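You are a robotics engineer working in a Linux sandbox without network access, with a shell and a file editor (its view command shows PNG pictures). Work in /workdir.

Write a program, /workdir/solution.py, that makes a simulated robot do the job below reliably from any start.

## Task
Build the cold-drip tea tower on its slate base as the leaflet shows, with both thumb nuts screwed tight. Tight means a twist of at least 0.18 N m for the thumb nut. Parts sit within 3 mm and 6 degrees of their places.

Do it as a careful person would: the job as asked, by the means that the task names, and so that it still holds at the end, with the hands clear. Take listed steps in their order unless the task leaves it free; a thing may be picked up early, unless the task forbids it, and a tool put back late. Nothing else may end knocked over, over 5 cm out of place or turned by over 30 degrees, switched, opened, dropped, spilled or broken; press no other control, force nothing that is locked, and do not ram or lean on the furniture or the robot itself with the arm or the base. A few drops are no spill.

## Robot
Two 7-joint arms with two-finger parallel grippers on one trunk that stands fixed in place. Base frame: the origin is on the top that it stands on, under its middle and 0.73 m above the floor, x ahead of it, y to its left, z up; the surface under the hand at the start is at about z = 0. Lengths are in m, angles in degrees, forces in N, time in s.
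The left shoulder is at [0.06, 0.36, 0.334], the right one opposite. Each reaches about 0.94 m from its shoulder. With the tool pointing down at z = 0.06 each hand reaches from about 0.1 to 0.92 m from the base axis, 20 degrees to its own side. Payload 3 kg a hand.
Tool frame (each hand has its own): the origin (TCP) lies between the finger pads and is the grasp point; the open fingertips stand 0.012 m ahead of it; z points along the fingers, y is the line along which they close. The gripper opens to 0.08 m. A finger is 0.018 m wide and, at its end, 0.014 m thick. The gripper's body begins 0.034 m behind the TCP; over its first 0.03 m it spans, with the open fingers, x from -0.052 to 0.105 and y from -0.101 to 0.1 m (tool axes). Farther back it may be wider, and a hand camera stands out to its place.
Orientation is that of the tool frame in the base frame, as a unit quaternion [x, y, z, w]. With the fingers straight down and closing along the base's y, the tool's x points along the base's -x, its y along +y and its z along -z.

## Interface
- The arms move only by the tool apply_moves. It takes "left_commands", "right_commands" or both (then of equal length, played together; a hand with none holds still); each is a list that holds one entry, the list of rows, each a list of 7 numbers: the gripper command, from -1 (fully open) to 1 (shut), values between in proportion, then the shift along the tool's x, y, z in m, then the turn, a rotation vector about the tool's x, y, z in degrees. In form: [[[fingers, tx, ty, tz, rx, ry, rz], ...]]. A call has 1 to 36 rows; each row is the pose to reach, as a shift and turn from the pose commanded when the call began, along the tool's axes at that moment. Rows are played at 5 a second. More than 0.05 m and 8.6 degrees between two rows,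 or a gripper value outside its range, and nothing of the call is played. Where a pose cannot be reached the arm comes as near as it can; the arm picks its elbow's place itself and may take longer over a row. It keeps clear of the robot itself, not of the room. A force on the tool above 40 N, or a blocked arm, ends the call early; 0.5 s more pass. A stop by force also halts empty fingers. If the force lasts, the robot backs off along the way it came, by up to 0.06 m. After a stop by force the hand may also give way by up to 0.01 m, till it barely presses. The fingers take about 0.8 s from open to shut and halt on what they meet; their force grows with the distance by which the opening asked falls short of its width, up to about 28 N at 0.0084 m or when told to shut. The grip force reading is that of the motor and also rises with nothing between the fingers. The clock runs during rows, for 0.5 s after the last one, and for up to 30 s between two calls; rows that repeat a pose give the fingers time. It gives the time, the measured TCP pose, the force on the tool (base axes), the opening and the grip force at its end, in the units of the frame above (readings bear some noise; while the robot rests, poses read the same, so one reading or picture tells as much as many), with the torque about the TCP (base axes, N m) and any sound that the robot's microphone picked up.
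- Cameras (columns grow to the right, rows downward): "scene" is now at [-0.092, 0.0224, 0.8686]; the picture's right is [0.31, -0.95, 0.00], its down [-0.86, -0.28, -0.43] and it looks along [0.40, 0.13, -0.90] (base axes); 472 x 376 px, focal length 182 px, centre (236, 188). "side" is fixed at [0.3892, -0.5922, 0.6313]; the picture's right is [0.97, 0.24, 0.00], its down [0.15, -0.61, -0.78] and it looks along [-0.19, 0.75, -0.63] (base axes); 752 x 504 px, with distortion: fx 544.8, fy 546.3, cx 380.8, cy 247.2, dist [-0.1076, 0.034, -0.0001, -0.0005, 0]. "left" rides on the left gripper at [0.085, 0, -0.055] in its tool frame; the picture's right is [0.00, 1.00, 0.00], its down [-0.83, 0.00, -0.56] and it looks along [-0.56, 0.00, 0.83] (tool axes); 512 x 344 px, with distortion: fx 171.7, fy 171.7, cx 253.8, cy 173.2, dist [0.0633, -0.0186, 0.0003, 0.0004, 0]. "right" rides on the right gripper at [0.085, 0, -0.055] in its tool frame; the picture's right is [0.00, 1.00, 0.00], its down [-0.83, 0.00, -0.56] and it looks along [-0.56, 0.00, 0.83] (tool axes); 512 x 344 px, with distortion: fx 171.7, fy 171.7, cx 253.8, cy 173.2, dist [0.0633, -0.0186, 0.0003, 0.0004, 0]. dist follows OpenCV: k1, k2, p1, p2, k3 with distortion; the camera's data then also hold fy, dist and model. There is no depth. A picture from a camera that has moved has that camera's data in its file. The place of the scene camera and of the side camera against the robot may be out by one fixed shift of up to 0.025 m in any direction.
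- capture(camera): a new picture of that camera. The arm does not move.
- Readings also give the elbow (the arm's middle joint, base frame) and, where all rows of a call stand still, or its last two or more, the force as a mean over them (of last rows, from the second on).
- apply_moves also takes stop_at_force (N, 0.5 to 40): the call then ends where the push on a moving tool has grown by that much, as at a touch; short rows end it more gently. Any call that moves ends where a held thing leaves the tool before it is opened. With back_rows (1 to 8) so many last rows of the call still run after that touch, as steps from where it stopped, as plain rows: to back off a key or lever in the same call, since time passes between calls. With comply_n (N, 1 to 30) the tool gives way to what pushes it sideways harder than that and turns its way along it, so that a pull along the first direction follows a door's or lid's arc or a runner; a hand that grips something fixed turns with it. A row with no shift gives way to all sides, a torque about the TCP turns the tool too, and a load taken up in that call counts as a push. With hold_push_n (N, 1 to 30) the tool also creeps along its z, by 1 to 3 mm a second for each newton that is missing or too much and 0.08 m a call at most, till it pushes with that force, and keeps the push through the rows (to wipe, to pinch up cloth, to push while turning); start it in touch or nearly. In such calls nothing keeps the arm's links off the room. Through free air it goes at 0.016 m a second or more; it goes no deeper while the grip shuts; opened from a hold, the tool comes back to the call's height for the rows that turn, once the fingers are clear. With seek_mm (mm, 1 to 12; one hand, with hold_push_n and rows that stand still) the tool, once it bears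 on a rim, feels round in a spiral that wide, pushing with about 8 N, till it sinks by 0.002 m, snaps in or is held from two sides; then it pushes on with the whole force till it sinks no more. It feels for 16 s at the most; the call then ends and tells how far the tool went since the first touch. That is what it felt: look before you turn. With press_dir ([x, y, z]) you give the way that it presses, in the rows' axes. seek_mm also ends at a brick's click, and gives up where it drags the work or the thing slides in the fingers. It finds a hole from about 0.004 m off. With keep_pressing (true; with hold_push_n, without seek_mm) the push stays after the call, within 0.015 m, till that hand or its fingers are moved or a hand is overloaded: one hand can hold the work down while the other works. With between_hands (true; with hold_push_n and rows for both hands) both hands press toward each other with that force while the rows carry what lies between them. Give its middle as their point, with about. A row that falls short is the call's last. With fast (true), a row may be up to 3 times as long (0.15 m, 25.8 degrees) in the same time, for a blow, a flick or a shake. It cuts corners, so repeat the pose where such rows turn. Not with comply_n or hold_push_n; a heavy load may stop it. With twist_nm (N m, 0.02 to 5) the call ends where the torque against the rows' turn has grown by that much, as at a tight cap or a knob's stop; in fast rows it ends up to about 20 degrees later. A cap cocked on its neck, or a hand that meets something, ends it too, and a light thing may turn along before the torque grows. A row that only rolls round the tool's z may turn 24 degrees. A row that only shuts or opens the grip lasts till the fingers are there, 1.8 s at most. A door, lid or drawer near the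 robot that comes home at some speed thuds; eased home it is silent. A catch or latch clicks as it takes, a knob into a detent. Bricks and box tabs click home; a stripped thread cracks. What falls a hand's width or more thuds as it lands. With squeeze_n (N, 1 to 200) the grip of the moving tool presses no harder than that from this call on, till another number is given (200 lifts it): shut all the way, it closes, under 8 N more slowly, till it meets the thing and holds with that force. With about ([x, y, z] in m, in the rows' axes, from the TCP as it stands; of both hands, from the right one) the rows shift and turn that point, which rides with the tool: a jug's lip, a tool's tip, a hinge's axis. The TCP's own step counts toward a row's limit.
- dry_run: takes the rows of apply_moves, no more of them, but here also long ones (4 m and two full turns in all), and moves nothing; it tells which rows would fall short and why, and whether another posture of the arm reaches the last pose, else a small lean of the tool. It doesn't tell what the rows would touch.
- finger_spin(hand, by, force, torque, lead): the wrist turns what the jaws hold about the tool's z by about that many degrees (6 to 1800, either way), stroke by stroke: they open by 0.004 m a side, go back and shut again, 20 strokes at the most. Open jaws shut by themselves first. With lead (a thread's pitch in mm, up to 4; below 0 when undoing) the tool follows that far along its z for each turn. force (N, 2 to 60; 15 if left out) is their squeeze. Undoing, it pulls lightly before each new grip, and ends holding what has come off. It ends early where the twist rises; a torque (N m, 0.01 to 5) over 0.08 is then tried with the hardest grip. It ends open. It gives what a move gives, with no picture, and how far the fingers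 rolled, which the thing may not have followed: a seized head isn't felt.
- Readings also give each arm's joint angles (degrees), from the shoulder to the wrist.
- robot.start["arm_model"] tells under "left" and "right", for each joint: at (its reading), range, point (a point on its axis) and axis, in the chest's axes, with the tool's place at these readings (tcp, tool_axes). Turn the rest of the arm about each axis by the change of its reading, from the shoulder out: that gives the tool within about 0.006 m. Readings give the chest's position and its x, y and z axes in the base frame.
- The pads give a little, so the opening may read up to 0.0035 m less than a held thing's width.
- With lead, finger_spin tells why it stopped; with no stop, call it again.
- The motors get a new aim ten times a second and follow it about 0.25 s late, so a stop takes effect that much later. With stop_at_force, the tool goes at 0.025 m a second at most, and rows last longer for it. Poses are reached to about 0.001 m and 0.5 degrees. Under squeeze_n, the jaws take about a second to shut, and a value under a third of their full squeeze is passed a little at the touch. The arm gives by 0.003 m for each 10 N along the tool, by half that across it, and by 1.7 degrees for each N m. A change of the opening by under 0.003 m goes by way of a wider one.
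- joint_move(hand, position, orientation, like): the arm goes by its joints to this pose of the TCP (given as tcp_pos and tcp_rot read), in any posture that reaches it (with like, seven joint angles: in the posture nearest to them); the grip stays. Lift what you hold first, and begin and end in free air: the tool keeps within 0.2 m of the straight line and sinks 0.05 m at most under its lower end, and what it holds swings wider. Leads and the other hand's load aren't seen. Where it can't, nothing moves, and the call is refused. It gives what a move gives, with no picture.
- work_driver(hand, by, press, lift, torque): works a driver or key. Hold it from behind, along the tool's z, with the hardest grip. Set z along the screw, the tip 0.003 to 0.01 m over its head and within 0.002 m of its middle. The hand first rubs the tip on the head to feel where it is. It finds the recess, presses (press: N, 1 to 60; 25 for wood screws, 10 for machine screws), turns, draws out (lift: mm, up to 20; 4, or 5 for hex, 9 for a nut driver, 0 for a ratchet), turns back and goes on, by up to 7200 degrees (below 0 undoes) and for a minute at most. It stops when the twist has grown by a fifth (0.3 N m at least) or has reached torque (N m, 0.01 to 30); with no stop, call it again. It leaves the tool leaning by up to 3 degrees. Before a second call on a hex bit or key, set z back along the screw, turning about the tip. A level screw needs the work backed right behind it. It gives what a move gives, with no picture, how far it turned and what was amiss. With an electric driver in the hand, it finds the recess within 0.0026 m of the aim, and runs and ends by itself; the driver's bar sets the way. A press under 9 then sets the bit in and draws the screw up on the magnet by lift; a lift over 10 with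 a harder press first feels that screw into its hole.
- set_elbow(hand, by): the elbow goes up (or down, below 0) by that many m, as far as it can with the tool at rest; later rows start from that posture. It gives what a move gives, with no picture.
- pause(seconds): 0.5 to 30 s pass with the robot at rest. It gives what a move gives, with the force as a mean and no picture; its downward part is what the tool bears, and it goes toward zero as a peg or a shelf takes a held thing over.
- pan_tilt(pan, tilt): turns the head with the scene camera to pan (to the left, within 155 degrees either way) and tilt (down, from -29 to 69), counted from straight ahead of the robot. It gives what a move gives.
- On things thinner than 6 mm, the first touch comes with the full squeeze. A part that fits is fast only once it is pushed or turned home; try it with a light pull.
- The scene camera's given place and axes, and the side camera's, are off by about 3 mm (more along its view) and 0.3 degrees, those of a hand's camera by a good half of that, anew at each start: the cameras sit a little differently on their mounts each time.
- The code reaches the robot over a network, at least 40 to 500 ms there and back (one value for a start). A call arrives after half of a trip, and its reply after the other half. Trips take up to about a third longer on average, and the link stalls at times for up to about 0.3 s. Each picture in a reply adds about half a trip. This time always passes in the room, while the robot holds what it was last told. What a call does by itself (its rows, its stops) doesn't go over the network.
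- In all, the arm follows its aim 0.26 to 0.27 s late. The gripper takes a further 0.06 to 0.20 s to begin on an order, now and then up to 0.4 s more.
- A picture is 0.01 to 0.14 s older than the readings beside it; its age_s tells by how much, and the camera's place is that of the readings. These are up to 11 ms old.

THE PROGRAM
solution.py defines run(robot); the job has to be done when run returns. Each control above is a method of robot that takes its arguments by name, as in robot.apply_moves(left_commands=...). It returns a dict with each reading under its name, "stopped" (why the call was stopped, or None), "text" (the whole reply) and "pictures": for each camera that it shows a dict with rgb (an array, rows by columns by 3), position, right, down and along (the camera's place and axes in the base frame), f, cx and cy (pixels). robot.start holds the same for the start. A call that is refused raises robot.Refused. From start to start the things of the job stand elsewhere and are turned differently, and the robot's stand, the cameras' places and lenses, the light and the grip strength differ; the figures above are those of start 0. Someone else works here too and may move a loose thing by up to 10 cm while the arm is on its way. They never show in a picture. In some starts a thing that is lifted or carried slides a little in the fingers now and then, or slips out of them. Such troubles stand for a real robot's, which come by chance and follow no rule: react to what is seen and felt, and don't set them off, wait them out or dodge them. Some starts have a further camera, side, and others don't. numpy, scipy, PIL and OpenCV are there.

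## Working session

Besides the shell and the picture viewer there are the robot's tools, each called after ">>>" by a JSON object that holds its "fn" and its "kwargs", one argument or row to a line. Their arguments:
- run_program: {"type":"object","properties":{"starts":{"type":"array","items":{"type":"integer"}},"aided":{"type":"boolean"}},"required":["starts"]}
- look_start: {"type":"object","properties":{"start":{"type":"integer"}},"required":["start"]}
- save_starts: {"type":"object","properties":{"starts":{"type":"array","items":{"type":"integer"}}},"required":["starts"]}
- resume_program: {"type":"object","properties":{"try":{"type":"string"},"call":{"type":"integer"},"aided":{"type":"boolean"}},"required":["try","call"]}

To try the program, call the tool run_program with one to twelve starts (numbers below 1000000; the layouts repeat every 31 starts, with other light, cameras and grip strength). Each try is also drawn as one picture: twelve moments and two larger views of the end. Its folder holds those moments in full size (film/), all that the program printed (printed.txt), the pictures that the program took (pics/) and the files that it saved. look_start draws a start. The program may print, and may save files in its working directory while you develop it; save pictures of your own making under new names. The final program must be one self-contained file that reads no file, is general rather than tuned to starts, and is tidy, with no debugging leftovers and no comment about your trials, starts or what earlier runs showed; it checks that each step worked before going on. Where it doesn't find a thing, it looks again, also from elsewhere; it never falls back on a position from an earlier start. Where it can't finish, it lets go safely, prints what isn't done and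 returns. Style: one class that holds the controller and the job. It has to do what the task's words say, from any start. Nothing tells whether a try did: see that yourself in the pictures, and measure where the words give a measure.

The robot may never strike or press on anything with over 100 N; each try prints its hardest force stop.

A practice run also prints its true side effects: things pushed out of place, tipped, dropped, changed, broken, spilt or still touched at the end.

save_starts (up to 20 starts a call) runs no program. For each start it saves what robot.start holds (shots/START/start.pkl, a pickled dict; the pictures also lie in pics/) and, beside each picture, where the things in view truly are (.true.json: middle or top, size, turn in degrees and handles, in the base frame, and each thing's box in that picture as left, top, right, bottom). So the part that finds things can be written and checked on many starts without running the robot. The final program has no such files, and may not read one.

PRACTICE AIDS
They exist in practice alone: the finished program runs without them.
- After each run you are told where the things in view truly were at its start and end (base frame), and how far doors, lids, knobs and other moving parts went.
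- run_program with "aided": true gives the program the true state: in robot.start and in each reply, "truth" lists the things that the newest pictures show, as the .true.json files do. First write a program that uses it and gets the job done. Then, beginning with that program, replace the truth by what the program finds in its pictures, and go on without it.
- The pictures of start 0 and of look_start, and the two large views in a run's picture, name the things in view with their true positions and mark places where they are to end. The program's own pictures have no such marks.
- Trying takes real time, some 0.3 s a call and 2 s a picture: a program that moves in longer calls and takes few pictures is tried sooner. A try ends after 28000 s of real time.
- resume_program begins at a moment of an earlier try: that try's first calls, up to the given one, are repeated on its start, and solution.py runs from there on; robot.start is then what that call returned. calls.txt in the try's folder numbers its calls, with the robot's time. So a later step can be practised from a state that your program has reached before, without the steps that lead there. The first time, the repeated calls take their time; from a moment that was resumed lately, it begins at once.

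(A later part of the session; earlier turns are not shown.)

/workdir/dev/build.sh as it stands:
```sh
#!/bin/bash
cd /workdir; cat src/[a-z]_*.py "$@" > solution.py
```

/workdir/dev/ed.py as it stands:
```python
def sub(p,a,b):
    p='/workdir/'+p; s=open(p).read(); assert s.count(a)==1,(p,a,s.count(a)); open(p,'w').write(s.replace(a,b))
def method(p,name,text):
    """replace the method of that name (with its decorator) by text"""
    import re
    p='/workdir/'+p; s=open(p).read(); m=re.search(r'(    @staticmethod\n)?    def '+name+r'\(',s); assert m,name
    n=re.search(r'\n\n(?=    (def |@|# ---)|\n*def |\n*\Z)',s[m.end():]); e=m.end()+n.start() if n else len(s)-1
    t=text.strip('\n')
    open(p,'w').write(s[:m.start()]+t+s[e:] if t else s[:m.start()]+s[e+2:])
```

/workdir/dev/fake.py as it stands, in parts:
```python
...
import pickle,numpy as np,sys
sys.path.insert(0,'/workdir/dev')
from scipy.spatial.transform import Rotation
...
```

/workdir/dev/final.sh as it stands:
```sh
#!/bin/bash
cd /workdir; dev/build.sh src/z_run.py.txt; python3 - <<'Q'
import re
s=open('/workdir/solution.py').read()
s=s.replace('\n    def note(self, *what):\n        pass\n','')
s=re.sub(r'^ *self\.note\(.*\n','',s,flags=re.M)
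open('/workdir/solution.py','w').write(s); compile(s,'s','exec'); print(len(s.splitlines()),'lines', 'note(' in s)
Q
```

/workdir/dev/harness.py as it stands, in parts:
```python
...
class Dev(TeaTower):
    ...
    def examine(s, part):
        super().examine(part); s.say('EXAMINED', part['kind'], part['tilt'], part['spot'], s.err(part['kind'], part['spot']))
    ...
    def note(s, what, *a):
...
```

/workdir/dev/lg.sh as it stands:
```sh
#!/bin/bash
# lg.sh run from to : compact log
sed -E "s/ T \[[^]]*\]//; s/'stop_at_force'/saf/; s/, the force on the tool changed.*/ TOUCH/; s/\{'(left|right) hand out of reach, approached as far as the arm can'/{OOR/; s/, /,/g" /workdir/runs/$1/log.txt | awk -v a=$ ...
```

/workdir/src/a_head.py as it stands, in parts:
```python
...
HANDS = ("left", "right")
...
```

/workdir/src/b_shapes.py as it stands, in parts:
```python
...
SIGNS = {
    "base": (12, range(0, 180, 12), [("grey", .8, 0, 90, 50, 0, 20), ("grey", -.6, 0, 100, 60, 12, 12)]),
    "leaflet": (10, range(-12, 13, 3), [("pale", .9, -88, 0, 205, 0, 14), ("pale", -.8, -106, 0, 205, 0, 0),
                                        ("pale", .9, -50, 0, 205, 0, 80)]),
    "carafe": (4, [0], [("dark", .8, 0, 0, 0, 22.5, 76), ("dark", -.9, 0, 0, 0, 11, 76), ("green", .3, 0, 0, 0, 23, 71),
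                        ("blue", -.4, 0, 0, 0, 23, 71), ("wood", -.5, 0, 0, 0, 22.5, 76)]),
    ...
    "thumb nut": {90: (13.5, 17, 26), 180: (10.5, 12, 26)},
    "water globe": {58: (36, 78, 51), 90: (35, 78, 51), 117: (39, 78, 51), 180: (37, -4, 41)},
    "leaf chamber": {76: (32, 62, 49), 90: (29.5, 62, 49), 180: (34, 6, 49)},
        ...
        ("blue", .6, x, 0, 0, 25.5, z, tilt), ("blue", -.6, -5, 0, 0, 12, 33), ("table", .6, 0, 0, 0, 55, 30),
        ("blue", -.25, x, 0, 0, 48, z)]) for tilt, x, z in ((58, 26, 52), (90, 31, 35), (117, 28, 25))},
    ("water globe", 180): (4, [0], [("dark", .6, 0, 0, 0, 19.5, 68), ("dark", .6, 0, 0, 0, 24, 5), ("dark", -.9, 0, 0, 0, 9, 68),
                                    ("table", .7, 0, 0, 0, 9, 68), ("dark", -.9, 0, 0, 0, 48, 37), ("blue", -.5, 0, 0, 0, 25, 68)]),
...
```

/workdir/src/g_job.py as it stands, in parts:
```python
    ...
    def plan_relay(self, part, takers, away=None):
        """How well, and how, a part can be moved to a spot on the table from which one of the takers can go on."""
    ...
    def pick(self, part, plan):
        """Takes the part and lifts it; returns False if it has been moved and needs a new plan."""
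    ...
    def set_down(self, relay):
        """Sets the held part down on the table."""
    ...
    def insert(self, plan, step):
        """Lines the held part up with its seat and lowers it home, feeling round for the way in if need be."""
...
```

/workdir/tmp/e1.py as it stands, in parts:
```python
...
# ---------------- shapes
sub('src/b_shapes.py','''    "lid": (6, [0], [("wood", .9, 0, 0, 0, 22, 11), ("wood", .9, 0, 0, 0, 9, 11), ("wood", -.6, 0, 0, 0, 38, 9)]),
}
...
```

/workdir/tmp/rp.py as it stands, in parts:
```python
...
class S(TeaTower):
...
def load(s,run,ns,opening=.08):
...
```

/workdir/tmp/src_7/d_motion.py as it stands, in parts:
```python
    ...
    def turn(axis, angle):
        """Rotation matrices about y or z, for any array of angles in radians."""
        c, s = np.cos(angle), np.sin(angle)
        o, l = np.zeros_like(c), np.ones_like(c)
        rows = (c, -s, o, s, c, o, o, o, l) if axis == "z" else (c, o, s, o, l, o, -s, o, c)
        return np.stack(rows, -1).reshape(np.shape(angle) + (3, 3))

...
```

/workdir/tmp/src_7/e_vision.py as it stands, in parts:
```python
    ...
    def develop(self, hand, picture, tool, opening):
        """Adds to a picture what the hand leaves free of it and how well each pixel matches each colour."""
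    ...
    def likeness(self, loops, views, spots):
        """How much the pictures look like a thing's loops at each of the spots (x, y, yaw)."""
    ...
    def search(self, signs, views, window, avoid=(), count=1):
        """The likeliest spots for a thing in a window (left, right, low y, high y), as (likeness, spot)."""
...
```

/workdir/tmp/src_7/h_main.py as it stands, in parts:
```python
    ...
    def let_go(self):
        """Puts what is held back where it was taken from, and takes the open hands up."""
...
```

>>> {"fn": "resume_program", "kwargs": {
  "try": "046_start1022",
  "call": 166,
  "aided": true
}}

```text
start 1022: the program ran to its end; ended at 434 s after 23 calls; force stops 0; side effects: none; picture: runs/051_start1022/film.png
truly, at the start (base frame, m): slate base middle [0.242, 0.077, 0.07], turned 6.0 degrees; carafe middle [0.284, 0.343, 0.04], turned 154.0 degrees; pillar middle [0.261, 0.185, 0.045], turned 38.0 degrees; pillar middle [0.186, -0.068, 0.045], turned 24.0 degrees; yoke middle [0.437, 0.326, 0.007], turned -75.0 degrees; leaf chamber middle [0.227, 0.471, 0.034], turned -82.0 degrees; filter middle [0.48, 0.145, 0.039], turned -142.0 degrees; drip valve middle [0.357, -0.258, 0.02], turned -5.0 degrees; water globe middle [0.458, -0.172, 0.037], turned 88.0 degrees; globe lid middle [0.46, -0.061, 0.014], turned 164.0 degrees; thumb nut middle [0.057, 0.229, 0.011], turned -169.0 degrees; thumb nut middle [0.341, -0.069, 0.011], turned 166.0 degrees; leaflet middle [0.632, 0.11, 0.133], turned -90.0 degrees
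truly, at the end (base frame, m): slate base middle [0.242, 0.077, 0.07], turned 6.0 degrees; carafe middle [0.243, 0.077, 0.06], turned 70.0 degrees; pillar middle [0.312, 0.085, 0.065], turned -25.0 degrees; pillar middle [0.172, 0.069, 0.065], turned -19.0 degrees; yoke middle [0.242, 0.078, 0.117], turned -174.0 degrees; leaf chamber middle [0.227, 0.471, 0.034], turned -82.0 degrees; filter middle [0.48, 0.145, 0.039], turned -142.0 degrees; drip valve middle [0.357, -0.258, 0.02], turned -5.0 degrees; water globe middle [0.458, -0.172, 0.037], turned 88.0 degrees; globe lid middle [0.46, -0.061, 0.014], turned 164.0 degrees; thumb nut middle [0.439, -0.36, 0.011], turned -149.0 degrees; thumb nut middle [0.341, -0.069, 0.011], turned 166.0 degrees
built 4 cpu 6
```

```bash
cd /workdir && W=170 dev/lg.sh 051_start1022 0 14 | grep -v -E "SEEN" | head -30; cat > dev/m_globe.py <<'E'
class Main(Dev):
    force = True
    def goals(s, kind, tilt):
        return (117,) if tilt == 180 else Dev.goals(kind, tilt)
    def main(s):
        part = dict(kind='water globe', spot=np.array([.479, .13, 0]), tilt=180, unsure=False); s.loose.append(part); s.let_go()
        for _ in range(4):
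            if part['unsure']: s.examine(part)
            if not part['tilt']: break
            plan = s.plan_relay(part, HANDS)[1]
            s.note('plan', None, part, plan)
            if s.pick(part, plan): s.set_down(plan['relay'])
E
dev/build.sh dev/harness.py dev/m_globe.py tmp/st1019.py
```

```text
   0  362.5 MARK ===== ('thumb nut',-0.07,0.139,0.131)
   0  362.5 PLAN right lean -30 yaws 110.0 None relay [array([ 0.44,-0.36, 0.  ]),0,-30,np.float64(130.0)] at [60.3,230.7] 0
   1  370.4     r 21r  p [59.8,226.4,121.5] [109.9,-30.0] F [0.3,-0.2,-0.1] w 0.0459 0.1 q [54,28,28,134,-37,-6,3]  
   1  370.4 LEG [0.0613 0.2279 0.1209] 110.0 -30.0 19 None
   2  375.7     r 18r  p [60.9,227.8,272.0] [110.1,-29.8] F [0.8,0.1,-0.3] w 0.0459 0.0 q [7,19,80,135,-20,15,-9]  
   2  375.7 LEG [0.0613 0.2279 0.2709] 110.0 -30.0 16 None
   3  377.8     r joint_move  p [61.4,227.9,270.8] [109.9,-30.0] F [0.4,0.5,0.8] w 0.0459 0.0 q [37,5,54,135,24,16,-42]  
   4  380.1     r joint_move  p [61.6,227.4,270.7] [109.8,-29.8] F [0.8,0.0,-0.1] w 0.0459 0.1 q [82,3,9,134,32,17,-48]  
   5  388.8     r 36r  p [60.9,226.2,121.3] [109.8,-29.8] F [-0.1,0.6,-0.1] w 0.0459 0.1 q [74,24,23,129,66,-1,-84]  
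   5  388.8 LEG [0.0613 0.2279 0.1209] 110.0 -30.0 34 None
   6  390.6     r joint_move  p [61.4,227.6,120.5] [110.2,-29.8] F [0.6,-0.3,-0.8] w 0.0459 0.1 q [59,27,34,134,29,-6,-54]  
   7  390.6 FIND thumb nut True moved [-3.0,-1.4] err [0.3,0.3] z [0.0,0.021] tilt 0
   8  392.9     r 5r  p [58.7,227.4,50.1] [110.2,-29.7] F [0.5,-0.4,-0.2] w 0.0459 0.0 q [60,39,33,131,26,-14,-56]  
   9  392.9 FIND thumb nut True moved [0.1,0.3] err [0.4,0.6] z [0.0,0.021] tilt 0
  10  394.4     r 1r  p [58.4,227.3,50.3] [110.2,-29.8] F [-0.4,-0.4,-1.5] w 0.0459 0.0 q [60,39,33,131,26,-14,-56]  
  11  397.2     r 10r {saf: 3} p [58.7,226.7,20.9] [110.2,-29.8] F [-0.7,-0.3,0.5] w 0.0459 0.0 q [60,44,32,129,24,-17,-56]  
  12  398.2     r 1r  p [58.8,226.7,21.1] [110.2,-29.8] F [0.0,0.4,0.2] w 0.0459 0.0 q [60,44,32,129,24,-17,-56]  
  13  399.6     r 1r {'squeeze_n': 200} p [58.6,226.6,20.9] [109.6,-29.9] F [-1.0,-0.5,-1.2] w 0.0262 25.1 q [60,44,32,129,24,-17,-56]  
```

>>> {"fn": "resume_program", "kwargs": {
  "try": "046_start1019",
  "call": 518,
  "aided": true
}}

```text
start 1019: the program ran to its end; ended at 1460 s after 38 calls; force stops 0; side effects: dt globe is still touched; picture: runs/052_start1019/film.png
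truly, at the start (base frame, m): slate base middle [0.264, 0.238, 0.07], turned 172.0 degrees; carafe middle [0.211, 0.5, 0.04], turned -94.0 degrees; pillar middle [0.214, 0.398, 0.045], turned 5.0 degrees; pillar middle [0.466, 0.197, 0.045], turned 65.0 degrees; yoke middle [0.417, 0.438, 0.007], turned -86.0 degrees; leaf chamber middle [0.272, 0.592, 0.034], turned 179.0 degrees; filter middle [0.318, 0.036, 0.039], turned -98.0 degrees; drip valve middle [0.475, -0.053, 0.02], turned 87.0 degrees; water globe middle [0.456, 0.033, 0.037], turned 81.0 degrees; globe lid middle [0.357, -0.193, 0.014], turned -150.0 degrees; thumb nut middle [0.336, 0.429, 0.011], turned -26.0 degrees; thumb nut middle [0.228, 0.037, 0.011], turned 73.0 degrees; leaflet middle [0.64, 0.19, 0.133], turned -93.0 degrees
truly, at the end (base frame, m): slate base middle [0.262, 0.236, 0.07], turned 172.0 degrees; carafe middle [0.263, 0.237, 0.06], turned -150.0 degrees; pillar middle [0.193, 0.246, 0.065], turned 26.0 degrees; pillar middle [0.332, 0.226, 0.065], turned 7.0 degrees; yoke middle [0.262, 0.236, 0.117], turned 172.0 degrees; leaf chamber middle [0.262, 0.235, 0.138], turned 78.0 degrees; drip valve middle [0.263, 0.235, 0.184], turned -91.0 degrees; water globe middle [0.384, 0.589, 0.035], turned -142.0 degrees; globe lid middle [0.357, -0.193, 0.014], turned -150.0 degrees; thumb nut middle [0.332, 0.227, 0.134], turned -81.0 degrees; thumb nut middle [0.193, 0.246, 0.134], turned -31.0 degrees; leaflet middle [0.64, 0.19, 0.133], turned -93.0 degrees
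EXC RuntimeError("the water globe was in the fingers' way")
built 9 cpu 2
```

```bash
cd /workdir; W=200 dev/lg.sh 052_start1019 | grep -E "PLAN|SETBACK|MARK|EXAMINED|PLACED|STOCK w|TRUTH|FIND|EXC" | head -40
```

```text
   1 1362.0 PLAN left lean 0 yaws 330.0 None relay [array([  0.38,  0.56,315.  ]),117,np.int64(55),np.float64(180.0)] at [479.0,130.0] 180
  10 1399.0 FIND water globe True moved [3.7,-1.7] err [3.7,-1.7] z [0.0,0.074] tilt 180
  33 1447.4 EXAMINED water globe 90 [  0.4237   0.5374 127.4729] err [38.7,-49.6] z [-0.003,0.075] tilt 90
  33 1447.4 PLAN left lean -15 yaws 180.0 None relay [array([0.42,0.54,0.  ]),0,np.int64(70),np.float64(30.0)] at [423.7,537.4] 90
  36 1455.4 FIND water globe True moved [-0.2,-0.3] err [38.4,-49.9] z [-0.003,0.075] tilt 90
  38 1460.0 EXC Traceback (most recent call last):
```

```bash
cd /workdir && cat > tmp/e.py <<'E'
import sys; sys.path.insert(0,'/workdir/dev')
from ed import *
sub('src/b_shapes.py','117: (39, 78, 51), ','')
sub('src/b_shapes.py','''        ("blue", -.25, x, 0, 0, 48, z)]) for tilt, x, z in ((58, 26, 52), (90, 31, 35), (117, 28, 25))},
''','''        ("blue", -.25, x, 0, 0, 48, z), ("dark", .35, -x, 0, 0, 20, 71 - z, tilt)]) for tilt, x, z in ((58, 26, 52), (90, 31, 35))},
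''')
E
python3 tmp/e.py; cd tmp; cat > t11.py <<'E'
from rp import *
s=S(R)
def dv(d):
    d=dict(d); d['rgb']=cv2.imdecode(d['rgb'],1); h=d['cam']; return s.develop(h,d,d[h+'_pose'],d[h+'_w'])
for run in sys.argv[1:]:
    sh=pickle.load(open(f'/workdir/runs/{run}/shots.pkl','rb'))[:30]; i=0
    while i<len(sh):
        d=sh[i]; i+=1; g=[d]
        while i<len(sh) and sh[i]['who']==d['who']: g.append(sh[i]); i+=1
        s.__dict__.update(d['belief'])
        ts=[t for x in g for t in x['truth'] or [] if t['name']=='water globe' and t['tilt'] in (58,90) and t['centre'][2]<.04]
        if not ts or s.leaflet is None: continue
        t=ts[0]; x,y=t['centre'][:2]; sg=SIGNS['water globe',t['tilt']]; vs=[dv(x_) for x_ in g]
        sc,sp=s.search(sg,vs,(x-.006,x+.006,y-.006,y+.006))[0]
        fl=sp+s.turn('z',np.radians(sp[2]))@(2*sg[2][0][2]/1000,0,180)
        out=[]
        for lp in (("dark",1,-31,0,0,20,36,90),("edge",1,-31,0,0,20,36,90),("dark",1,-2,0,0,35,35),("edge",1,-2,0,0,35,35)):
            out.append(s.likeness([lp],vs,np.array([sp,fl]))**2)
        print(run,i,len(g),d['who'][-2],t['tilt'],round(sc,2),'flip',round(s.search(sg,vs,(fl[0]-.006,fl[0]+.006,fl[1]-.006,fl[1]+.006))[0][0],2),*out)
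E
OMP_NUM_THREADS=1 python3 t11.py 049_start1019 052_start1019 029_start8 028_start8
```

```text
049_start1019 12 2 close_views 90 0.92 flip 0.19 [0.32  0.035] [0.671 0.035] [0.192 0.09 ] [0.406 0.149]
049_start1019 13 1 add 90 0.83 flip 0.17 [0.254 0.03 ] [0.457 0.03 ] [0.231 0.091] [0.507 0.136]
049_start1019 15 2 close_views 90 0.93 flip 0.19 [0.38  0.035] [0.623 0.035] [0.237 0.096] [0.407 0.15 ]
049_start1019 21 6 overview 90 0.88 flip 0.32 [0.274 0.035] [0.743 0.035] [0.246 0.178] [0.633 0.276]
049_start1019 23 2 close_views 90 0.85 flip 0.25 [0.238 0.035] [0.485 0.035] [0.282 0.077] [0.311 0.098]
049_start1019 24 1 add 90 0.87 flip 0.24 [0.303 0.03 ] [0.509 0.03 ] [0.164 0.065] [0.366 0.117]
049_start1019 25 1 pick 90 0.67 flip 0.29 [0.176 0.   ] [0.419 0.   ] [0.061 0.049] [0.232 0.115]
052_start1019 4 2 close_views 90 0.8 flip 0.19 [0.237 0.035] [0.362 0.035] [0.141 0.07 ] [0.473 0.116]
052_start1019 5 1 main 90 0.8 flip 0.52 [0.208 0.03 ] [0.427 0.03 ] [0.105 0.03 ] [0.394 0.143]
029_start8 6 6 overview 58 0.45 flip 0.25 [0.035 0.035] [0.325 0.035] [0.149 0.101] [0.535 0.173]
029_start8 8 2 close_views 58 0.64 flip 0.21 [0.225 0.035] [0.582 0.035] [0.155 0.072] [0.547 0.15 ]
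029_start8 9 1 main 58 0.47 flip 0.32 [0.129 0.03 ] [0.579 0.03 ] [0.171 0.056] [0.432 0.167]
029_start8 10 1 pick 58 0.16 flip 0.13 [0.337 0.004] [0.634 0.004] [0.177 0.13 ] [0.401 0.203]
028_start8 6 6 overview 58 0.48 flip 0.24 [0.038 0.035] [0.306 0.035] [0.153 0.108] [0.516 0.188]
028_start8 8 2 close_views 58 0.62 flip 0.22 [0.114 0.035] [0.438 0.035] [0.139 0.057] [0.496 0.144]
028_start8 9 1 main 58 0.49 flip 0.06 [0.099 0.03 ] [0.465 0.03 ] [0.168 0.03 ] [0.392 0.162]
028_start8 15 6 overview 58 0.5 flip 0.22 [0.04  0.035] [0.335 0.035] [0.154 0.11 ] [0.547 0.185]
028_start8 17 2 close_views 58 0.63 flip 0.2 [0.224 0.035] [0.577 0.035] [0.135 0.067] [0.544 0.157]
028_start8 18 1 main 58 0.5 flip 0.27 [0.27 0.03] [0.755 0.03 ] [0.152 0.061] [0.715 0.151]
028_start8 24 6 overview 58 0.47 flip 0.23 [0.038 0.035] [0.361 0.035] [0.151 0.107] [0.525 0.189]
028_start8 26 2 close_views 58 0.63 flip 0.22 [0.216 0.035] [0.57  0.035] [0.142 0.076] [0.556 0.168]
028_start8 27 1 main 58 0.52 flip 0.32 [0.328 0.03 ] [0.68 0.03] [0.155 0.059] [0.727 0.156]
028_start8 30 3 overview 58 0.0 flip 0.0 [0. 0.] [0. 0.] [0. 0.] [0. 0.]
```

```bash
cd /workdir && sed -i 's/("dark", .35, -x, 0, 0, 20, 71 - z, tilt)/("edge", .4, -x, 0, 0, 20, 71 - z, tilt)/' src/b_shapes.py && cd tmp && (OMP_NUM_THREADS=1 python3 t11.py 049_start1019 052_start1019 029_start8 024_start4 | cut -c1-62 > o2.txt &  OMP_NUM_THREADS=1 python3 t10.py "water globe" 049_start1019 052_start1019 029_start8; wait; cat o2.txt)
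```

```text
049_start1019 8 2 true 180 -> 180 [-0.038  0.399] {0: (0.02, 0.12), 58: (0.0, 0.03), 90: (0.0, 0.04), 180: (0.31, 0.56)}
049_start1019 12 2 true 90 -> 90 [ 0.531 -1.037] {0: (0.02, 0.03), 58: (0.17, 0.22), 90: (0.52, 0.56), 180: (0.1, 0.21)}
049_start1019 15 2 true 90 -> 90 [ 0.446 -1.012] {0: (0.03, 0.05), 58: (0.1, 0.14), 90: (0.51, 0.55), 180: (0.09, 0.2)}
049_start1019 23 2 true 90 -> 90 [-0.125 -0.629] {0: (0.06, 0.15), 58: (0.08, 0.14), 90: (0.48, 0.55), 180: (0.08, 0.15)}
049_start1019 27 2 true 0 -> 0 [ 0.977 -0.727] {0: (0.66, 0.84), 58: (0.17, 0.33), 90: (0.08, 0.2), 180: (0.12, 0.24)}
052_start1019 4 2 true 90 -> 90 [-0.113  1.133] {0: (0.08, 0.19), 58: (0.16, 0.19), 90: (0.5, 0.54), 180: (0.05, 0.12)}
029_start8 8 2 true 58 -> 58 [-0.357 -1.448] {0: (0.06, 0.13), 58: (0.65, 0.94), 90: (0.16, 0.24), 180: (0.12, 0.25)}
029_start8 12 2 true 0 -> 0 [-0.876 -1.137] {0: (0.53, 0.74), 58: (0.16, 0.34), 90: (0.09, 0.19), 180: (0.12, 0.23)}
049_start1019 12 2 close_views 90 0.93 flip 0.24 [0.229 0.035]
049_start1019 13 1 add 90 0.87 flip 0.17 [0.075 0.03 ] [0.434 
049_start1019 15 2 close_views 90 0.93 flip 0.19 [0.237 0.035]
049_start1019 21 6 overview 90 0.92 flip 0.35 [0.201 0.035] [0
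049_start1019 23 2 close_views 90 0.87 flip 0.27 [0.157 0.035]
049_start1019 24 1 add 90 0.87 flip 0.3 [0.217 0.03 ] [0.367 0
049_start1019 25 1 pick 90 0.84 flip 0.46 [0.193 0.   ] [0.483
052_start1019 4 2 close_views 90 0.93 flip 0.19 [0.171 0.035] 
052_start1019 5 1 main 90 0.83 flip 0.47 [0.139 0.03 ] [0.523 
029_start8 6 6 overview 58 0.68 flip 0.38 [0.034 0.035] [0.261
029_start8 8 2 close_views 58 0.68 flip 0.25 [0.171 0.035] [0.
029_start8 9 1 main 58 0.55 flip 0.32 [0.189 0.03 ] [0.712 0.0
029_start8 10 1 pick 58 0.16 flip 0.16 [0.142 0.197] [0.176 0.
```

```bash
cd /workdir && dev/final.sh && (OMP_NUM_THREADS=1 python3 tmp/kin.py 27 13 24 30 26 21 > tmp/o1.txt 2>&1 & OMP_NUM_THREADS=1 python3 tmp/kin.py 10 0 7 6 22 28 > tmp/o2.txt 2>&1; wait; cat tmp/o1.txt tmp/o2.txt); cp solution.py tmp/final_2.py
```

```text
1632 lines False
27  cara:l45>r pill:r pill:l55>r yoke:l35 nut:l25 nut:r cham:l-30 filt:r valv:r15 glob:r lid:r15 15s
13  cara:r-15 pill:r15 pill:r yoke:l25 nut:l45>r nut:l15 cham:l-30 filt:r valv:r glob:r lid:l15 13s
24  cara:r pill:r pill:r yoke:r nut:r nut:l55>r cham:r-15 filt:r valv:l glob:r lid:l 12s
30  cara:r-15 pill:r15 pill:r yoke:r nut:r-25>r nut:r cham:l45>r filt:r valv:l15 glob:r lid:r 12s
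26  cara:r pill:l60>r pill:r yoke:l nut:r-25 nut:l-25 cham:r filt:r valv:l glob:r lid:r 19s
21  cara:r pill:l15 pill:r yoke:r nut:l nut:r cham:r filt:l valv:l-25 glob:l lid:l 12s
10  cara:r-25 pill:l pill:r25 yoke:r nut:r nut:r cham:l45 nw161 nw161 nw161>r filt:l15 valv:r glob:l lid:l15 26s
0  cara:l-15 pill:r pill:r yoke:r nut:r nut:l cham:r-35 filt:r15 valv:r glob:r lid:r 9s
7  cara:l pill:r pill:l15 yoke:r nut:r nut:l15 cham:l60>l filt:l valv:l glob:l lid:l-30 14s
6  cara:r pill:r pill:l yoke:r nut:l nut:l-25 cham:r filt:l valv:r15 glob:l lid:l-25 18s
22  cara:l45>r pill:r pill:r yoke:r nut:l50>r nut:l15 cham:r-35 filt:l15 valv:r glob:r lid:l15 18s
28  pill:r pill:r yoke:l nut:r nut:l cham:l15 filt:r15 valv:r glob:r lid:r 6s
```

>>> {"fn": "run_program", "kwargs": {
  "starts": [1024,1025,1026,1027,1028,1029,1030,1031,1032,1033,1034,1035]
}}

```text
start 1024: the program ran to its end; ended at 1259 s after 491 calls; force stops 0; side effects: none; picture: runs/053_start1024/film.png
truly, at the start (base frame, m): slate base middle [0.296, 0.108, 0.07], turned 90.0 degrees; carafe middle [0.121, 0.073, 0.04], turned 7.0 degrees; pillar middle [0.328, -0.049, 0.045], turned 52.0 degrees; pillar middle [0.239, -0.243, 0.045], turned 56.0 degrees; yoke middle [0.229, 0.446, 0.007], turned -100.0 degrees; leaf chamber middle [0.413, 0.025, 0.034], turned -135.0 degrees; filter middle [0.095, 0.207, 0.039], turned 161.0 degrees; drip valve middle [0.235, -0.16, 0.02], turned -64.0 degrees; water globe middle [0.35, -0.156, 0.037], turned -148.0 degrees; globe lid middle [0.498, -0.177, 0.014], turned 94.0 degrees; thumb nut middle [0.194, 0.12, 0.011], turned 116.0 degrees; thumb nut middle [0.122, -0.18, 0.011], turned 64.0 degrees; leaflet middle [0.587,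 0.11, 0.133], turned -91.0 degrees
truly, at the end (base frame, m): slate base middle [0.295, 0.107, 0.07], turned 88.0 degrees; carafe middle [0.295, 0.106, 0.06], turned -145.0 degrees; pillar middle [0.293, 0.037, 0.065], turned 31.0 degrees; pillar middle [0.298, 0.177, 0.065], turned 24.0 degrees; yoke middle [0.295, 0.108, 0.117], turned 88.0 degrees; leaf chamber middle [0.295, 0.107, 0.138], turned 153.0 degrees; filter middle [0.295, 0.108, 0.148], turned 99.0 degrees; drip valve middle [0.295, 0.108, 0.184], turned 84.0 degrees; water globe middle [0.295, 0.109, 0.231], turned -126.0 degrees; globe lid middle [0.295, 0.109, 0.274], turned 92.0 degrees; thumb nut middle [0.293, 0.038, 0.134], turned -163.0 degrees; thumb nut middle [0.297, 0.177, 0.134], turned -25.0 degrees
The tower is built and both thumb nuts are tight.

start 1025: the program ran to its end; ended at 1286 s after 622 calls; force stops 0; side effects: none; picture: runs/053_start1025/film.png
truly, at the start (base frame, m): slate base middle [0.415, 0.029, 0.07], turned -95.0 degrees; carafe middle [0.197, 0.429, 0.04], turned 31.0 degrees; pillar middle [0.289, 0.376, 0.045], turned -99.0 degrees; pillar middle [0.256, 0.164, 0.045], turned -118.0 degrees; yoke middle [0.467, 0.272, 0.007], turned -87.0 degrees; leaf chamber middle [0.369, 0.349, 0.034], turned 106.0 degrees; filter middle [0.239, -0.186, 0.039], turned -93.0 degrees; drip valve middle [0.581, -0.24, 0.02], turned 98.0 degrees; water globe middle [0.269, -0.038, 0.037], turned -64.0 degrees; globe lid middle [0.254, -0.293, 0.014], turned 156.0 degrees; thumb nut middle [0.11, 0.199, 0.011], turned 121.0 degrees; thumb nut middle [0.284, 0.105, 0.011], turned 59.0 degrees; leaflet middle [0.627, 0.123, 0.133], turned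 -90.0 degrees
truly, at the end (base frame, m): slate base middle [0.413, 0.028, 0.07], turned -97.0 degrees; carafe middle [0.413, 0.026, 0.06], turned -76.0 degrees; pillar middle [0.421, 0.097, 0.065], turned 7.0 degrees; pillar middle [0.404, -0.042, 0.065], turned -112.0 degrees; yoke middle [0.414, 0.027, 0.117], turned -98.0 degrees; leaf chamber middle [0.414, 0.028, 0.138], turned 93.0 degrees; filter middle [0.414, 0.029, 0.148], turned -65.0 degrees; drip valve middle [0.413, 0.028, 0.184], turned 141.0 degrees; water globe middle [0.412, 0.028, 0.231], turned -91.0 degrees; globe lid middle [0.412, 0.028, 0.274], turned -131.0 degrees; thumb nut middle [0.422, 0.097, 0.134], turned 25.0 degrees; thumb nut middle [0.404, -0.042, 0.134], turned 37.0 degrees
The tower is built and both thumb nuts are tight.

start 1026: the program ran to its end; ended at 1103 s after 453 calls; force stops 0; side effects: none; picture: runs/053_start1026/film.png
truly, at the start (base frame, m): slate base middle [0.227, 0.101, 0.07], turned 93.0 degrees; carafe middle [0.25, 0.487, 0.04], turned -10.0 degrees; pillar middle [0.424, 0.182, 0.045], turned 52.0 degrees; pillar middle [0.127, 0.016, 0.045], turned 76.0 degrees; yoke middle [0.424, 0.434, 0.007], turned 75.0 degrees; leaf chamber middle [0.357, 0.083, 0.034], turned -153.0 degrees; filter middle [0.285, -0.049, 0.039], turned -57.0 degrees; drip valve middle [0.416, -0.329, 0.02], turned -19.0 degrees; water globe middle [0.43, -0.119, 0.037], turned -140.0 degrees; globe lid middle [0.45, 0.087, 0.014], turned -70.0 degrees; thumb nut middle [0.36, 0.241, 0.011], turned -100.0 degrees; thumb nut middle [0.269, -0.176, 0.011], turned -134.0 degrees; leaflet middle [0.607, 0.062, 0.133], turned -89.0 degrees
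truly, at the end (base frame, m): slate base middle [0.226, 0.102, 0.07], turned 92.0 degrees; carafe middle [0.227, 0.102, 0.06], turned 83.0 degrees; pillar middle [0.224, 0.172, 0.065], turned 93.0 degrees; pillar middle [0.229, 0.031, 0.065], turned 175.0 degrees; yoke middle [0.227, 0.102, 0.117], turned 92.0 degrees; leaf chamber middle [0.227, 0.103, 0.138], turned 110.0 degrees; filter middle [0.227, 0.103, 0.148], turned -116.0 degrees; drip valve middle [0.227, 0.103, 0.184], turned -67.0 degrees; water globe middle [0.226, 0.102, 0.231], turned -98.0 degrees; globe lid middle [0.227, 0.102, 0.274], turned 2.0 degrees; thumb nut middle [0.224, 0.172, 0.134], turned -110.0 degrees; thumb nut middle [0.229, 0.032, 0.134], turned -168.0 degrees
The tower is built and both thumb nuts are tight.

start 1027: the program ran to its end; ended at 1218 s after 491 calls; force stops 0; side effects: none; picture: runs/053_start1027/film.png
truly, at the start (base frame, m): slate base middle [0.235, -0.042, 0.07], turned -162.0 degrees; carafe middle [0.284, 0.195, 0.04], turned 60.0 degrees; pillar middle [0.152, 0.203, 0.045], turned -84.0 degrees; pillar middle [0.213, -0.172, 0.045], turned 152.0 degrees; yoke middle [0.475, 0.208, 0.007], turned -87.0 degrees; leaf chamber middle [0.319, 0.352, 0.034], turned 97.0 degrees; filter middle [0.43, -0.17, 0.039], turned 101.0 degrees; drip valve middle [0.37, -0.26, 0.02], turned 7.0 degrees; water globe middle [0.414, -0.061, 0.037], turned 96.0 degrees; globe lid middle [0.278, -0.278, 0.014], turned 162.0 degrees; thumb nut middle [0.429, 0.059, 0.011], turned -24.0 degrees; thumb nut middle [0.547, -0.278, 0.011], turned 107.0 degrees; leaflet middle [0.639, -0.02, 0.133], turned -90.0 degrees
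truly, at the end (base frame, m): slate base middle [0.235, -0.04, 0.07], turned -165.0 degrees; carafe middle [0.236, -0.04, 0.06], turned -24.0 degrees; pillar middle [0.303, -0.022, 0.065], turned 179.0 degrees; pillar middle [0.167, -0.058, 0.065], turned -134.0 degrees; yoke middle [0.235, -0.041, 0.117], turned -165.0 degrees; leaf chamber middle [0.235, -0.04, 0.138], turned -28.0 degrees; filter middle [0.236, -0.04, 0.148], turned 96.0 degrees; drip valve middle [0.236, -0.04, 0.184], turned -37.0 degrees; water globe middle [0.236, -0.04, 0.231], turned 41.0 degrees; globe lid middle [0.236, -0.041, 0.274], turned -163.0 degrees; thumb nut middle [0.167, -0.059, 0.134], turned -20.0 degrees; thumb nut middle [0.302, -0.022, 0.134], turned 78.0 degrees
The tower is built and both thumb nuts are tight.

start 1028: the program ran to its end; ended at 1314 s after 505 calls; force stops 0; side effects: none; picture: runs/053_start1028/film.png
truly, at the start (base frame, m): slate base middle [0.325, 0.18, 0.07], turned -90.0 degrees; carafe middle [0.178, 0.58, 0.04], turned -117.0 degrees; pillar middle [0.269, 0.421, 0.045], turned 95.0 degrees; pillar middle [0.321, 0.01, 0.045], turned 76.0 degrees; yoke middle [0.479, 0.167, 0.007], turned -88.0 degrees; leaf chamber middle [0.455, 0.339, 0.034], turned 23.0 degrees; filter middle [0.313, -0.113, 0.039], turned -13.0 degrees; drip valve middle [0.138, 0.0, 0.02], turned -66.0 degrees; water globe middle [0.21, 0.099, 0.037], turned 86.0 degrees; globe lid middle [0.394, -0.09, 0.014], turned 36.0 degrees; thumb nut middle [0.329, 0.433, 0.011], turned -140.0 degrees; thumb nut middle [0.472, -0.026, 0.011], turned -72.0 degrees; leaflet middle [0.641, 0.144, 0.133], turned -90.0 degrees
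truly, at the end (base frame, m): slate base middle [0.325, 0.18, 0.07], turned -92.0 degrees; carafe middle [0.326, 0.18, 0.06], turned -68.0 degrees; pillar middle [0.328, 0.25, 0.065], turned -147.0 degrees; pillar middle [0.323, 0.11, 0.065], turned 108.0 degrees; yoke middle [0.325, 0.179, 0.117], turned -92.0 degrees; leaf chamber middle [0.324, 0.179, 0.138], turned -37.0 degrees; filter middle [0.324, 0.178, 0.148], turned -94.0 degrees; drip valve middle [0.324, 0.178, 0.184], turned 172.0 degrees; water globe middle [0.324, 0.179, 0.231], turned 104.0 degrees; globe lid middle [0.324, 0.18, 0.274], turned 64.0 degrees; thumb nut middle [0.327, 0.25, 0.134], turned 163.0 degrees; thumb nut middle [0.323, 0.11, 0.134], turned -34.0 degrees
The tower is built and both thumb nuts are tight.

start 1029: the program ran to its end; ended at 1198 s after 465 calls; force stops 0; side effects: none; picture: runs/053_start1029/film.png
truly, at the start (base frame, m): slate base middle [0.344, -0.033, 0.07], turned -84.0 degrees; carafe middle [0.204, 0.111, 0.04], turned -142.0 degrees; pillar middle [0.443, 0.109, 0.045], turned -139.0 degrees; pillar middle [0.14, -0.172, 0.045], turned 99.0 degrees; yoke middle [0.364, 0.269, 0.007], turned -56.0 degrees; leaf chamber middle [0.217, 0.289, 0.034], turned -110.0 degrees; filter middle [0.343, -0.204, 0.039], turned 91.0 degrees; drip valve middle [0.473, -0.074, 0.02], turned 42.0 degrees; water globe middle [0.409, -0.327, 0.037], turned 83.0 degrees; globe lid middle [0.054, -0.197, 0.014], turned -32.0 degrees; thumb nut middle [0.21, -0.069, 0.011], turned -180.0 degrees; thumb nut middle [0.11, -0.012, 0.011], turned -53.0 degrees; leaflet middle [0.64, -0.01, 0.133], turned -87.0 degrees
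truly, at the end (base frame, m): slate base middle [0.342, -0.034, 0.07], turned -85.0 degrees; carafe middle [0.342, -0.033, 0.06], turned -168.0 degrees; pillar middle [0.336, 0.036, 0.065], turned -117.0 degrees; pillar middle [0.347, -0.104, 0.065], turned 92.0 degrees; yoke middle [0.342, -0.034, 0.117], turned -86.0 degrees; leaf chamber middle [0.342, -0.034, 0.138], turned 163.0 degrees; filter middle [0.341, -0.035, 0.148], turned -85.0 degrees; drip valve middle [0.341, -0.034, 0.184], turned 57.0 degrees; water globe middle [0.341, -0.034, 0.231], turned 88.0 degrees; globe lid middle [0.34, -0.034, 0.274], turned 72.0 degrees; thumb nut middle [0.348, -0.104, 0.134], turned 95.0 degrees; thumb nut middle [0.337, 0.036, 0.134], turned 134.0 degrees
The tower is built and both thumb nuts are tight.

start 1030: the program ran to its end; ended at 1203 s after 467 calls; force stops 0; side effects: none; picture: runs/053_start1030/film.png
truly, at the start (base frame, m): slate base middle [0.325, -0.02, 0.07], turned -90.0 degrees; carafe middle [0.17, -0.063, 0.04], turned 81.0 degrees; pillar middle [0.111, 0.167, 0.045], turned -163.0 degrees; pillar middle [0.324, -0.372, 0.045], turned 36.0 degrees; yoke middle [0.402, 0.163, 0.007], turned -16.0 degrees; leaf chamber middle [0.189, 0.381, 0.034], turned -71.0 degrees; filter middle [0.217, -0.154, 0.039], turned -65.0 degrees; drip valve middle [0.466, -0.212, 0.02], turned -27.0 degrees; water globe middle [0.448, 0.014, 0.037], turned -71.0 degrees; globe lid middle [0.105, -0.235, 0.014], turned -83.0 degrees; thumb nut middle [0.239, 0.136, 0.011], turned 71.0 degrees; thumb nut middle [0.24, -0.217, 0.011], turned 177.0 degrees; leaflet middle [0.631, -0.064, 0.133], turned -87.0 degrees
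truly, at the end (base frame, m): slate base middle [0.324, -0.019, 0.07], turned -91.0 degrees; carafe middle [0.325, -0.019, 0.06], turned 100.0 degrees; pillar middle [0.326, 0.051, 0.065], turned -166.0 degrees; pillar middle [0.323, -0.089, 0.065], turned -85.0 degrees; yoke middle [0.325, -0.019, 0.117], turned -91.0 degrees; leaf chamber middle [0.325, -0.019, 0.138], turned -141.0 degrees; filter middle [0.324, -0.018, 0.148], turned -106.0 degrees; drip valve middle [0.325, -0.019, 0.184], turned 2.0 degrees; water globe middle [0.325, -0.018, 0.231], turned 29.0 degrees; globe lid middle [0.325, -0.018, 0.274], turned 26.0 degrees; thumb nut middle [0.326, 0.051, 0.134], turned 29.0 degrees; thumb nut middle [0.323, -0.089, 0.134], turned 116.0 degrees
The tower is built and both thumb nuts are tight.

start 1031: the program ran to its end; ended at 1324 s after 490 calls; force stops 0; side effects: none; picture: runs/053_start1031/film.png
truly, at the start (base frame, m): slate base middle [0.293, 0.034, 0.07], turned -178.0 degrees; carafe middle [0.327, 0.173, 0.04], turned 154.0 degrees; pillar middle [0.47, 0.094, 0.045], turned -178.0 degrees; pillar middle [0.125, 0.018, 0.045], turned 172.0 degrees; yoke middle [0.453, 0.308, 0.007], turned -96.0 degrees; leaf chamber middle [0.124, 0.151, 0.034], turned -109.0 degrees; filter middle [0.213, 0.237, 0.039], turned 165.0 degrees; drip valve middle [0.311, -0.154, 0.02], turned -176.0 degrees; water globe middle [0.486, -0.2, 0.037], turned -96.0 degrees; globe lid middle [0.304, -0.312, 0.014], turned 11.0 degrees; thumb nut middle [0.216, 0.317, 0.011], turned -77.0 degrees; thumb nut middle [0.447, 0.048, 0.011], turned 73.0 degrees; leaflet middle [0.645, 0.081, 0.133], turned -89.0 degrees
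truly, at the end (base frame, m): slate base middle [0.289, 0.035, 0.07], turned 179.0 degrees; carafe middle [0.289, 0.035, 0.06], turned 124.0 degrees; pillar middle [0.359, 0.033, 0.065], turned -147.0 degrees; pillar middle [0.218, 0.036, 0.065], turned -178.0 degrees; yoke middle [0.289, 0.034, 0.117], turned 179.0 degrees; leaf chamber middle [0.288, 0.034, 0.138], turned -157.0 degrees; filter middle [0.288, 0.035, 0.148], turned 90.0 degrees; drip valve middle [0.288, 0.034, 0.184], turned -164.0 degrees; water globe middle [0.287, 0.034, 0.231], turned -57.0 degrees; globe lid middle [0.288, 0.034, 0.274], turned 40.0 degrees; thumb nut middle [0.359, 0.034, 0.134], turned 157.0 degrees; thumb nut middle [0.219, 0.036, 0.134], turned 13.0 degrees
The tower is built and both thumb nuts are tight.

start 1032: the program ran to its end; ended at 1403 s after 531 calls; force stops 0; side effects: none; picture: runs/053_start1032/film.png
truly, at the start (base frame, m): slate base middle [0.254, 0.014, 0.07], turned -110.0 degrees; carafe middle [0.264, 0.285, 0.04], turned 86.0 degrees; pillar middle [0.384, 0.121, 0.045], turned 123.0 degrees; pillar middle [0.156, -0.22, 0.045], turned -177.0 degrees; yoke middle [0.478, 0.166, 0.007], turned -90.0 degrees; leaf chamber middle [0.141, 0.191, 0.034], turned -75.0 degrees; filter middle [0.458, -0.11, 0.039], turned -139.0 degrees; drip valve middle [0.361, -0.204, 0.02], turned -38.0 degrees; water globe middle [0.456, 0.015, 0.037], turned -24.0 degrees; globe lid middle [0.314, -0.35, 0.014], turned 60.0 degrees; thumb nut middle [0.238, 0.164, 0.011], turned -21.0 degrees; thumb nut middle [0.24, -0.139, 0.011], turned -175.0 degrees; leaflet middle [0.636, -0.022, 0.133], turned -92.0 degrees
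truly, at the end (base frame, m): slate base middle [0.253, 0.014, 0.07], turned -112.0 degrees; carafe middle [0.253, 0.015, 0.06], turned -16.0 degrees; pillar middle [0.279, 0.079, 0.065], turned 114.0 degrees; pillar middle [0.226, -0.051, 0.065], turned -168.0 degrees; yoke middle [0.253, 0.013, 0.117], turned -112.0 degrees; leaf chamber middle [0.253, 0.013, 0.138], turned -12.0 degrees; filter middle [0.254, 0.014, 0.148], turned -101.0 degrees; drip valve middle [0.253, 0.013, 0.184], turned -40.0 degrees; water globe middle [0.253, 0.013, 0.231], turned 4.0 degrees; globe lid middle [0.252, 0.014, 0.274], turned 107.0 degrees; thumb nut middle [0.279, 0.079, 0.134], turned 140.0 degrees; thumb nut middle [0.226, -0.051, 0.134], turned -147.0 degrees
Setback: the leaf chamber is not where it was
The tower is built and both thumb nuts are tight.

start 1033: the program ran to its end; ended at 1674 s after 639 calls; force stops 0; side effects: none; picture: runs/053_start1033/film.png
truly, at the start (base frame, m): slate base middle [0.215, 0.076, 0.07], turned 108.0 degrees; carafe middle [0.21, 0.345, 0.04], turned 107.0 degrees; pillar middle [0.272, -0.074, 0.045], turned -137.0 degrees; pillar middle [0.225, -0.137, 0.045], turned -34.0 degrees; yoke middle [0.427, 0.197, 0.007], turned -90.0 degrees; leaf chamber middle [-0.012, 0.197, 0.034], turned -91.0 degrees; filter middle [0.206, -0.244, 0.039], turned -90.0 degrees; drip valve middle [0.416, 0.048, 0.02], turned 18.0 degrees; water globe middle [0.356, -0.228, 0.037], turned -61.0 degrees; globe lid middle [0.089, -0.171, 0.014], turned 56.0 degrees; thumb nut middle [0.313, 0.255, 0.011], turned 108.0 degrees; thumb nut middle [0.442, -0.092, 0.011], turned -22.0 degrees; leaflet middle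 [0.594, -0.062, 0.133], turned -88.0 degrees
truly, at the end (base frame, m): slate base middle [0.213, 0.075, 0.07], turned 105.0 degrees; carafe middle [0.214, 0.075, 0.06], turned 76.0 degrees; pillar middle [0.196, 0.142, 0.065], turned -30.0 degrees; pillar middle [0.232, 0.007, 0.065], turned 180.0 degrees; yoke middle [0.214, 0.075, 0.117], turned -75.0 degrees; leaf chamber middle [0.214, 0.076, 0.138], turned -83.0 degrees; filter middle [0.213, 0.076, 0.148], turned -155.0 degrees; drip valve middle [0.214, 0.077, 0.184], turned 64.0 degrees; water globe middle [0.214, 0.077, 0.231], turned -67.0 degrees; globe lid middle [0.214, 0.078, 0.274], turned -39.0 degrees; thumb nut middle [0.195, 0.142, 0.134], turned 96.0 degrees; thumb nut middle [0.232, 0.007, 0.134], turned 32.0 degrees
Setback: the pillar slipped out of the fingers
Setback: the pillar is not where it was
The tower is built and both thumb nuts are tight.

start 1034: the program ran to its end; ended at 1389 s after 674 calls; force stops 0; side effects: none; picture: runs/053_start1034/film.png
truly, at the start (base frame, m): slate base middle [0.325, -0.07, 0.07], turned -90.0 degrees; carafe middle [0.197, -0.171, 0.04], turned 108.0 degrees; pillar middle [0.316, 0.272, 0.045], turned 153.0 degrees; pillar middle [0.447, -0.197, 0.045], turned -86.0 degrees; yoke middle [0.473, 0.236, 0.007], turned -93.0 degrees; leaf chamber middle [0.112, 0.127, 0.034], turned -43.0 degrees; filter middle [0.298, -0.31, 0.039], turned -72.0 degrees; drip valve middle [0.073, -0.18, 0.02], turned -21.0 degrees; water globe middle [0.484, -0.061, 0.037], turned 88.0 degrees; globe lid middle [0.4, -0.404, 0.014], turned -143.0 degrees; thumb nut middle [0.442, 0.042, 0.011], turned 64.0 degrees; thumb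 nut middle [0.351, -0.221, 0.011], turned 53.0 degrees; leaflet middle [0.643, -0.094, 0.133], turned -90.0 degrees
truly, at the end (base frame, m): slate base middle [0.323, -0.068, 0.07], turned -91.0 degrees; carafe middle [0.323, -0.068, 0.06], turned 173.0 degrees; pillar middle [0.324, 0.002, 0.065], turned 163.0 degrees; pillar middle [0.322, -0.138, 0.065], turned -117.0 degrees; yoke middle [0.324, -0.068, 0.117], turned -92.0 degrees; leaf chamber middle [0.323, -0.068, 0.138], turned -25.0 degrees; filter middle [0.323, -0.068, 0.148], turned -46.0 degrees; drip valve middle [0.323, -0.068, 0.184], turned -123.0 degrees; water globe middle [0.323, -0.069, 0.231], turned 97.0 degrees; globe lid middle [0.323, -0.069, 0.274], turned -85.0 degrees; thumb nut middle [0.325, 0.002, 0.134], turned 26.0 degrees; thumb nut middle [0.321, -0.138, 0.134], turned 83.0 degrees
Setback: the yoke slipped out of the fingers
The tower is built and both thumb nuts are tight.

start 1035: the program ran to its end; ended at 1203 s after 479 calls; force stops 0; side effects: none; picture: runs/053_start1035/film.png
truly, at the start (base frame, m): slate base middle [0.383, -0.011, 0.07], turned -178.0 degrees; carafe middle [0.122, 0.162, 0.04], turned 110.0 degrees; pillar middle [0.323, -0.166, 0.045], turned 10.0 degrees; pillar middle [0.115, -0.231, 0.045], turned -81.0 degrees; yoke middle [0.493, 0.224, 0.007], turned -92.0 degrees; leaf chamber middle [0.373, 0.295, 0.034], turned 85.0 degrees; filter middle [0.449, -0.327, 0.039], turned -83.0 degrees; drip valve middle [0.232, -0.23, 0.02], turned -25.0 degrees; water globe middle [0.41, -0.151, 0.037], turned -173.0 degrees; globe lid middle [0.341, -0.305, 0.014], turned -175.0 degrees; thumb nut middle [0.371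, 0.189, 0.011], turned 160.0 degrees; thumb nut middle [0.491, -0.144, 0.011], turned -104.0 degrees; leaflet middle [0.651, 0.015, 0.133], turned -90.0 degrees
truly, at the end (base frame, m): slate base middle [0.382, -0.011, 0.07], turned -179.0 degrees; carafe middle [0.382, -0.011, 0.06], turned 83.0 degrees; pillar middle [0.311, -0.013, 0.065], turned 16.0 degrees; pillar middle [0.451, -0.009, 0.065], turned -141.0 degrees; yoke middle [0.382, -0.011, 0.117], turned -179.0 degrees; leaf chamber middle [0.382, -0.011, 0.138], turned 57.0 degrees; filter middle [0.382, -0.012, 0.148], turned -32.0 degrees; drip valve middle [0.382, -0.012, 0.184], turned 36.0 degrees; water globe middle [0.382, -0.011, 0.231], turned 176.0 degrees; globe lid middle [0.382, -0.01, 0.274], turned -153.0 degrees; thumb nut middle [0.312, -0.013, 0.134], turned 102.0 degrees; thumb nut middle [0.452, -0.01, 0.134], turned -82.0 degrees
The tower is built and both thumb nuts are tight.
```

```bash
cd /workdir; ls runs/053_start1033 runs/053_start1033/film; ls tmp/*.txt tmp/t*.py
```

```text
runs/053_start1033:
calls.txt
film
film.png
pics
printed.txt
solution.py

runs/053_start1033/film:
00_0s.png
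01_62s.png
02_105s.png
03_177s.png
04_253s.png
05_396s.png
06_553s.png
07_808s.png
08_952s.png
09_1181s.png
10_1381s.png
11_1674s.png
tmp/o.txt
tmp/o1.txt
tmp/o2.txt
tmp/p1.txt
tmp/p2.txt
tmp/t.py
tmp/t1.py
tmp/t10.py
tmp/t11.py
tmp/t2.py
tmp/t3.py
tmp/t4.py
tmp/t5.py
tmp/t6.py
tmp/t7.py
tmp/t8.py
tmp/t9.py
```

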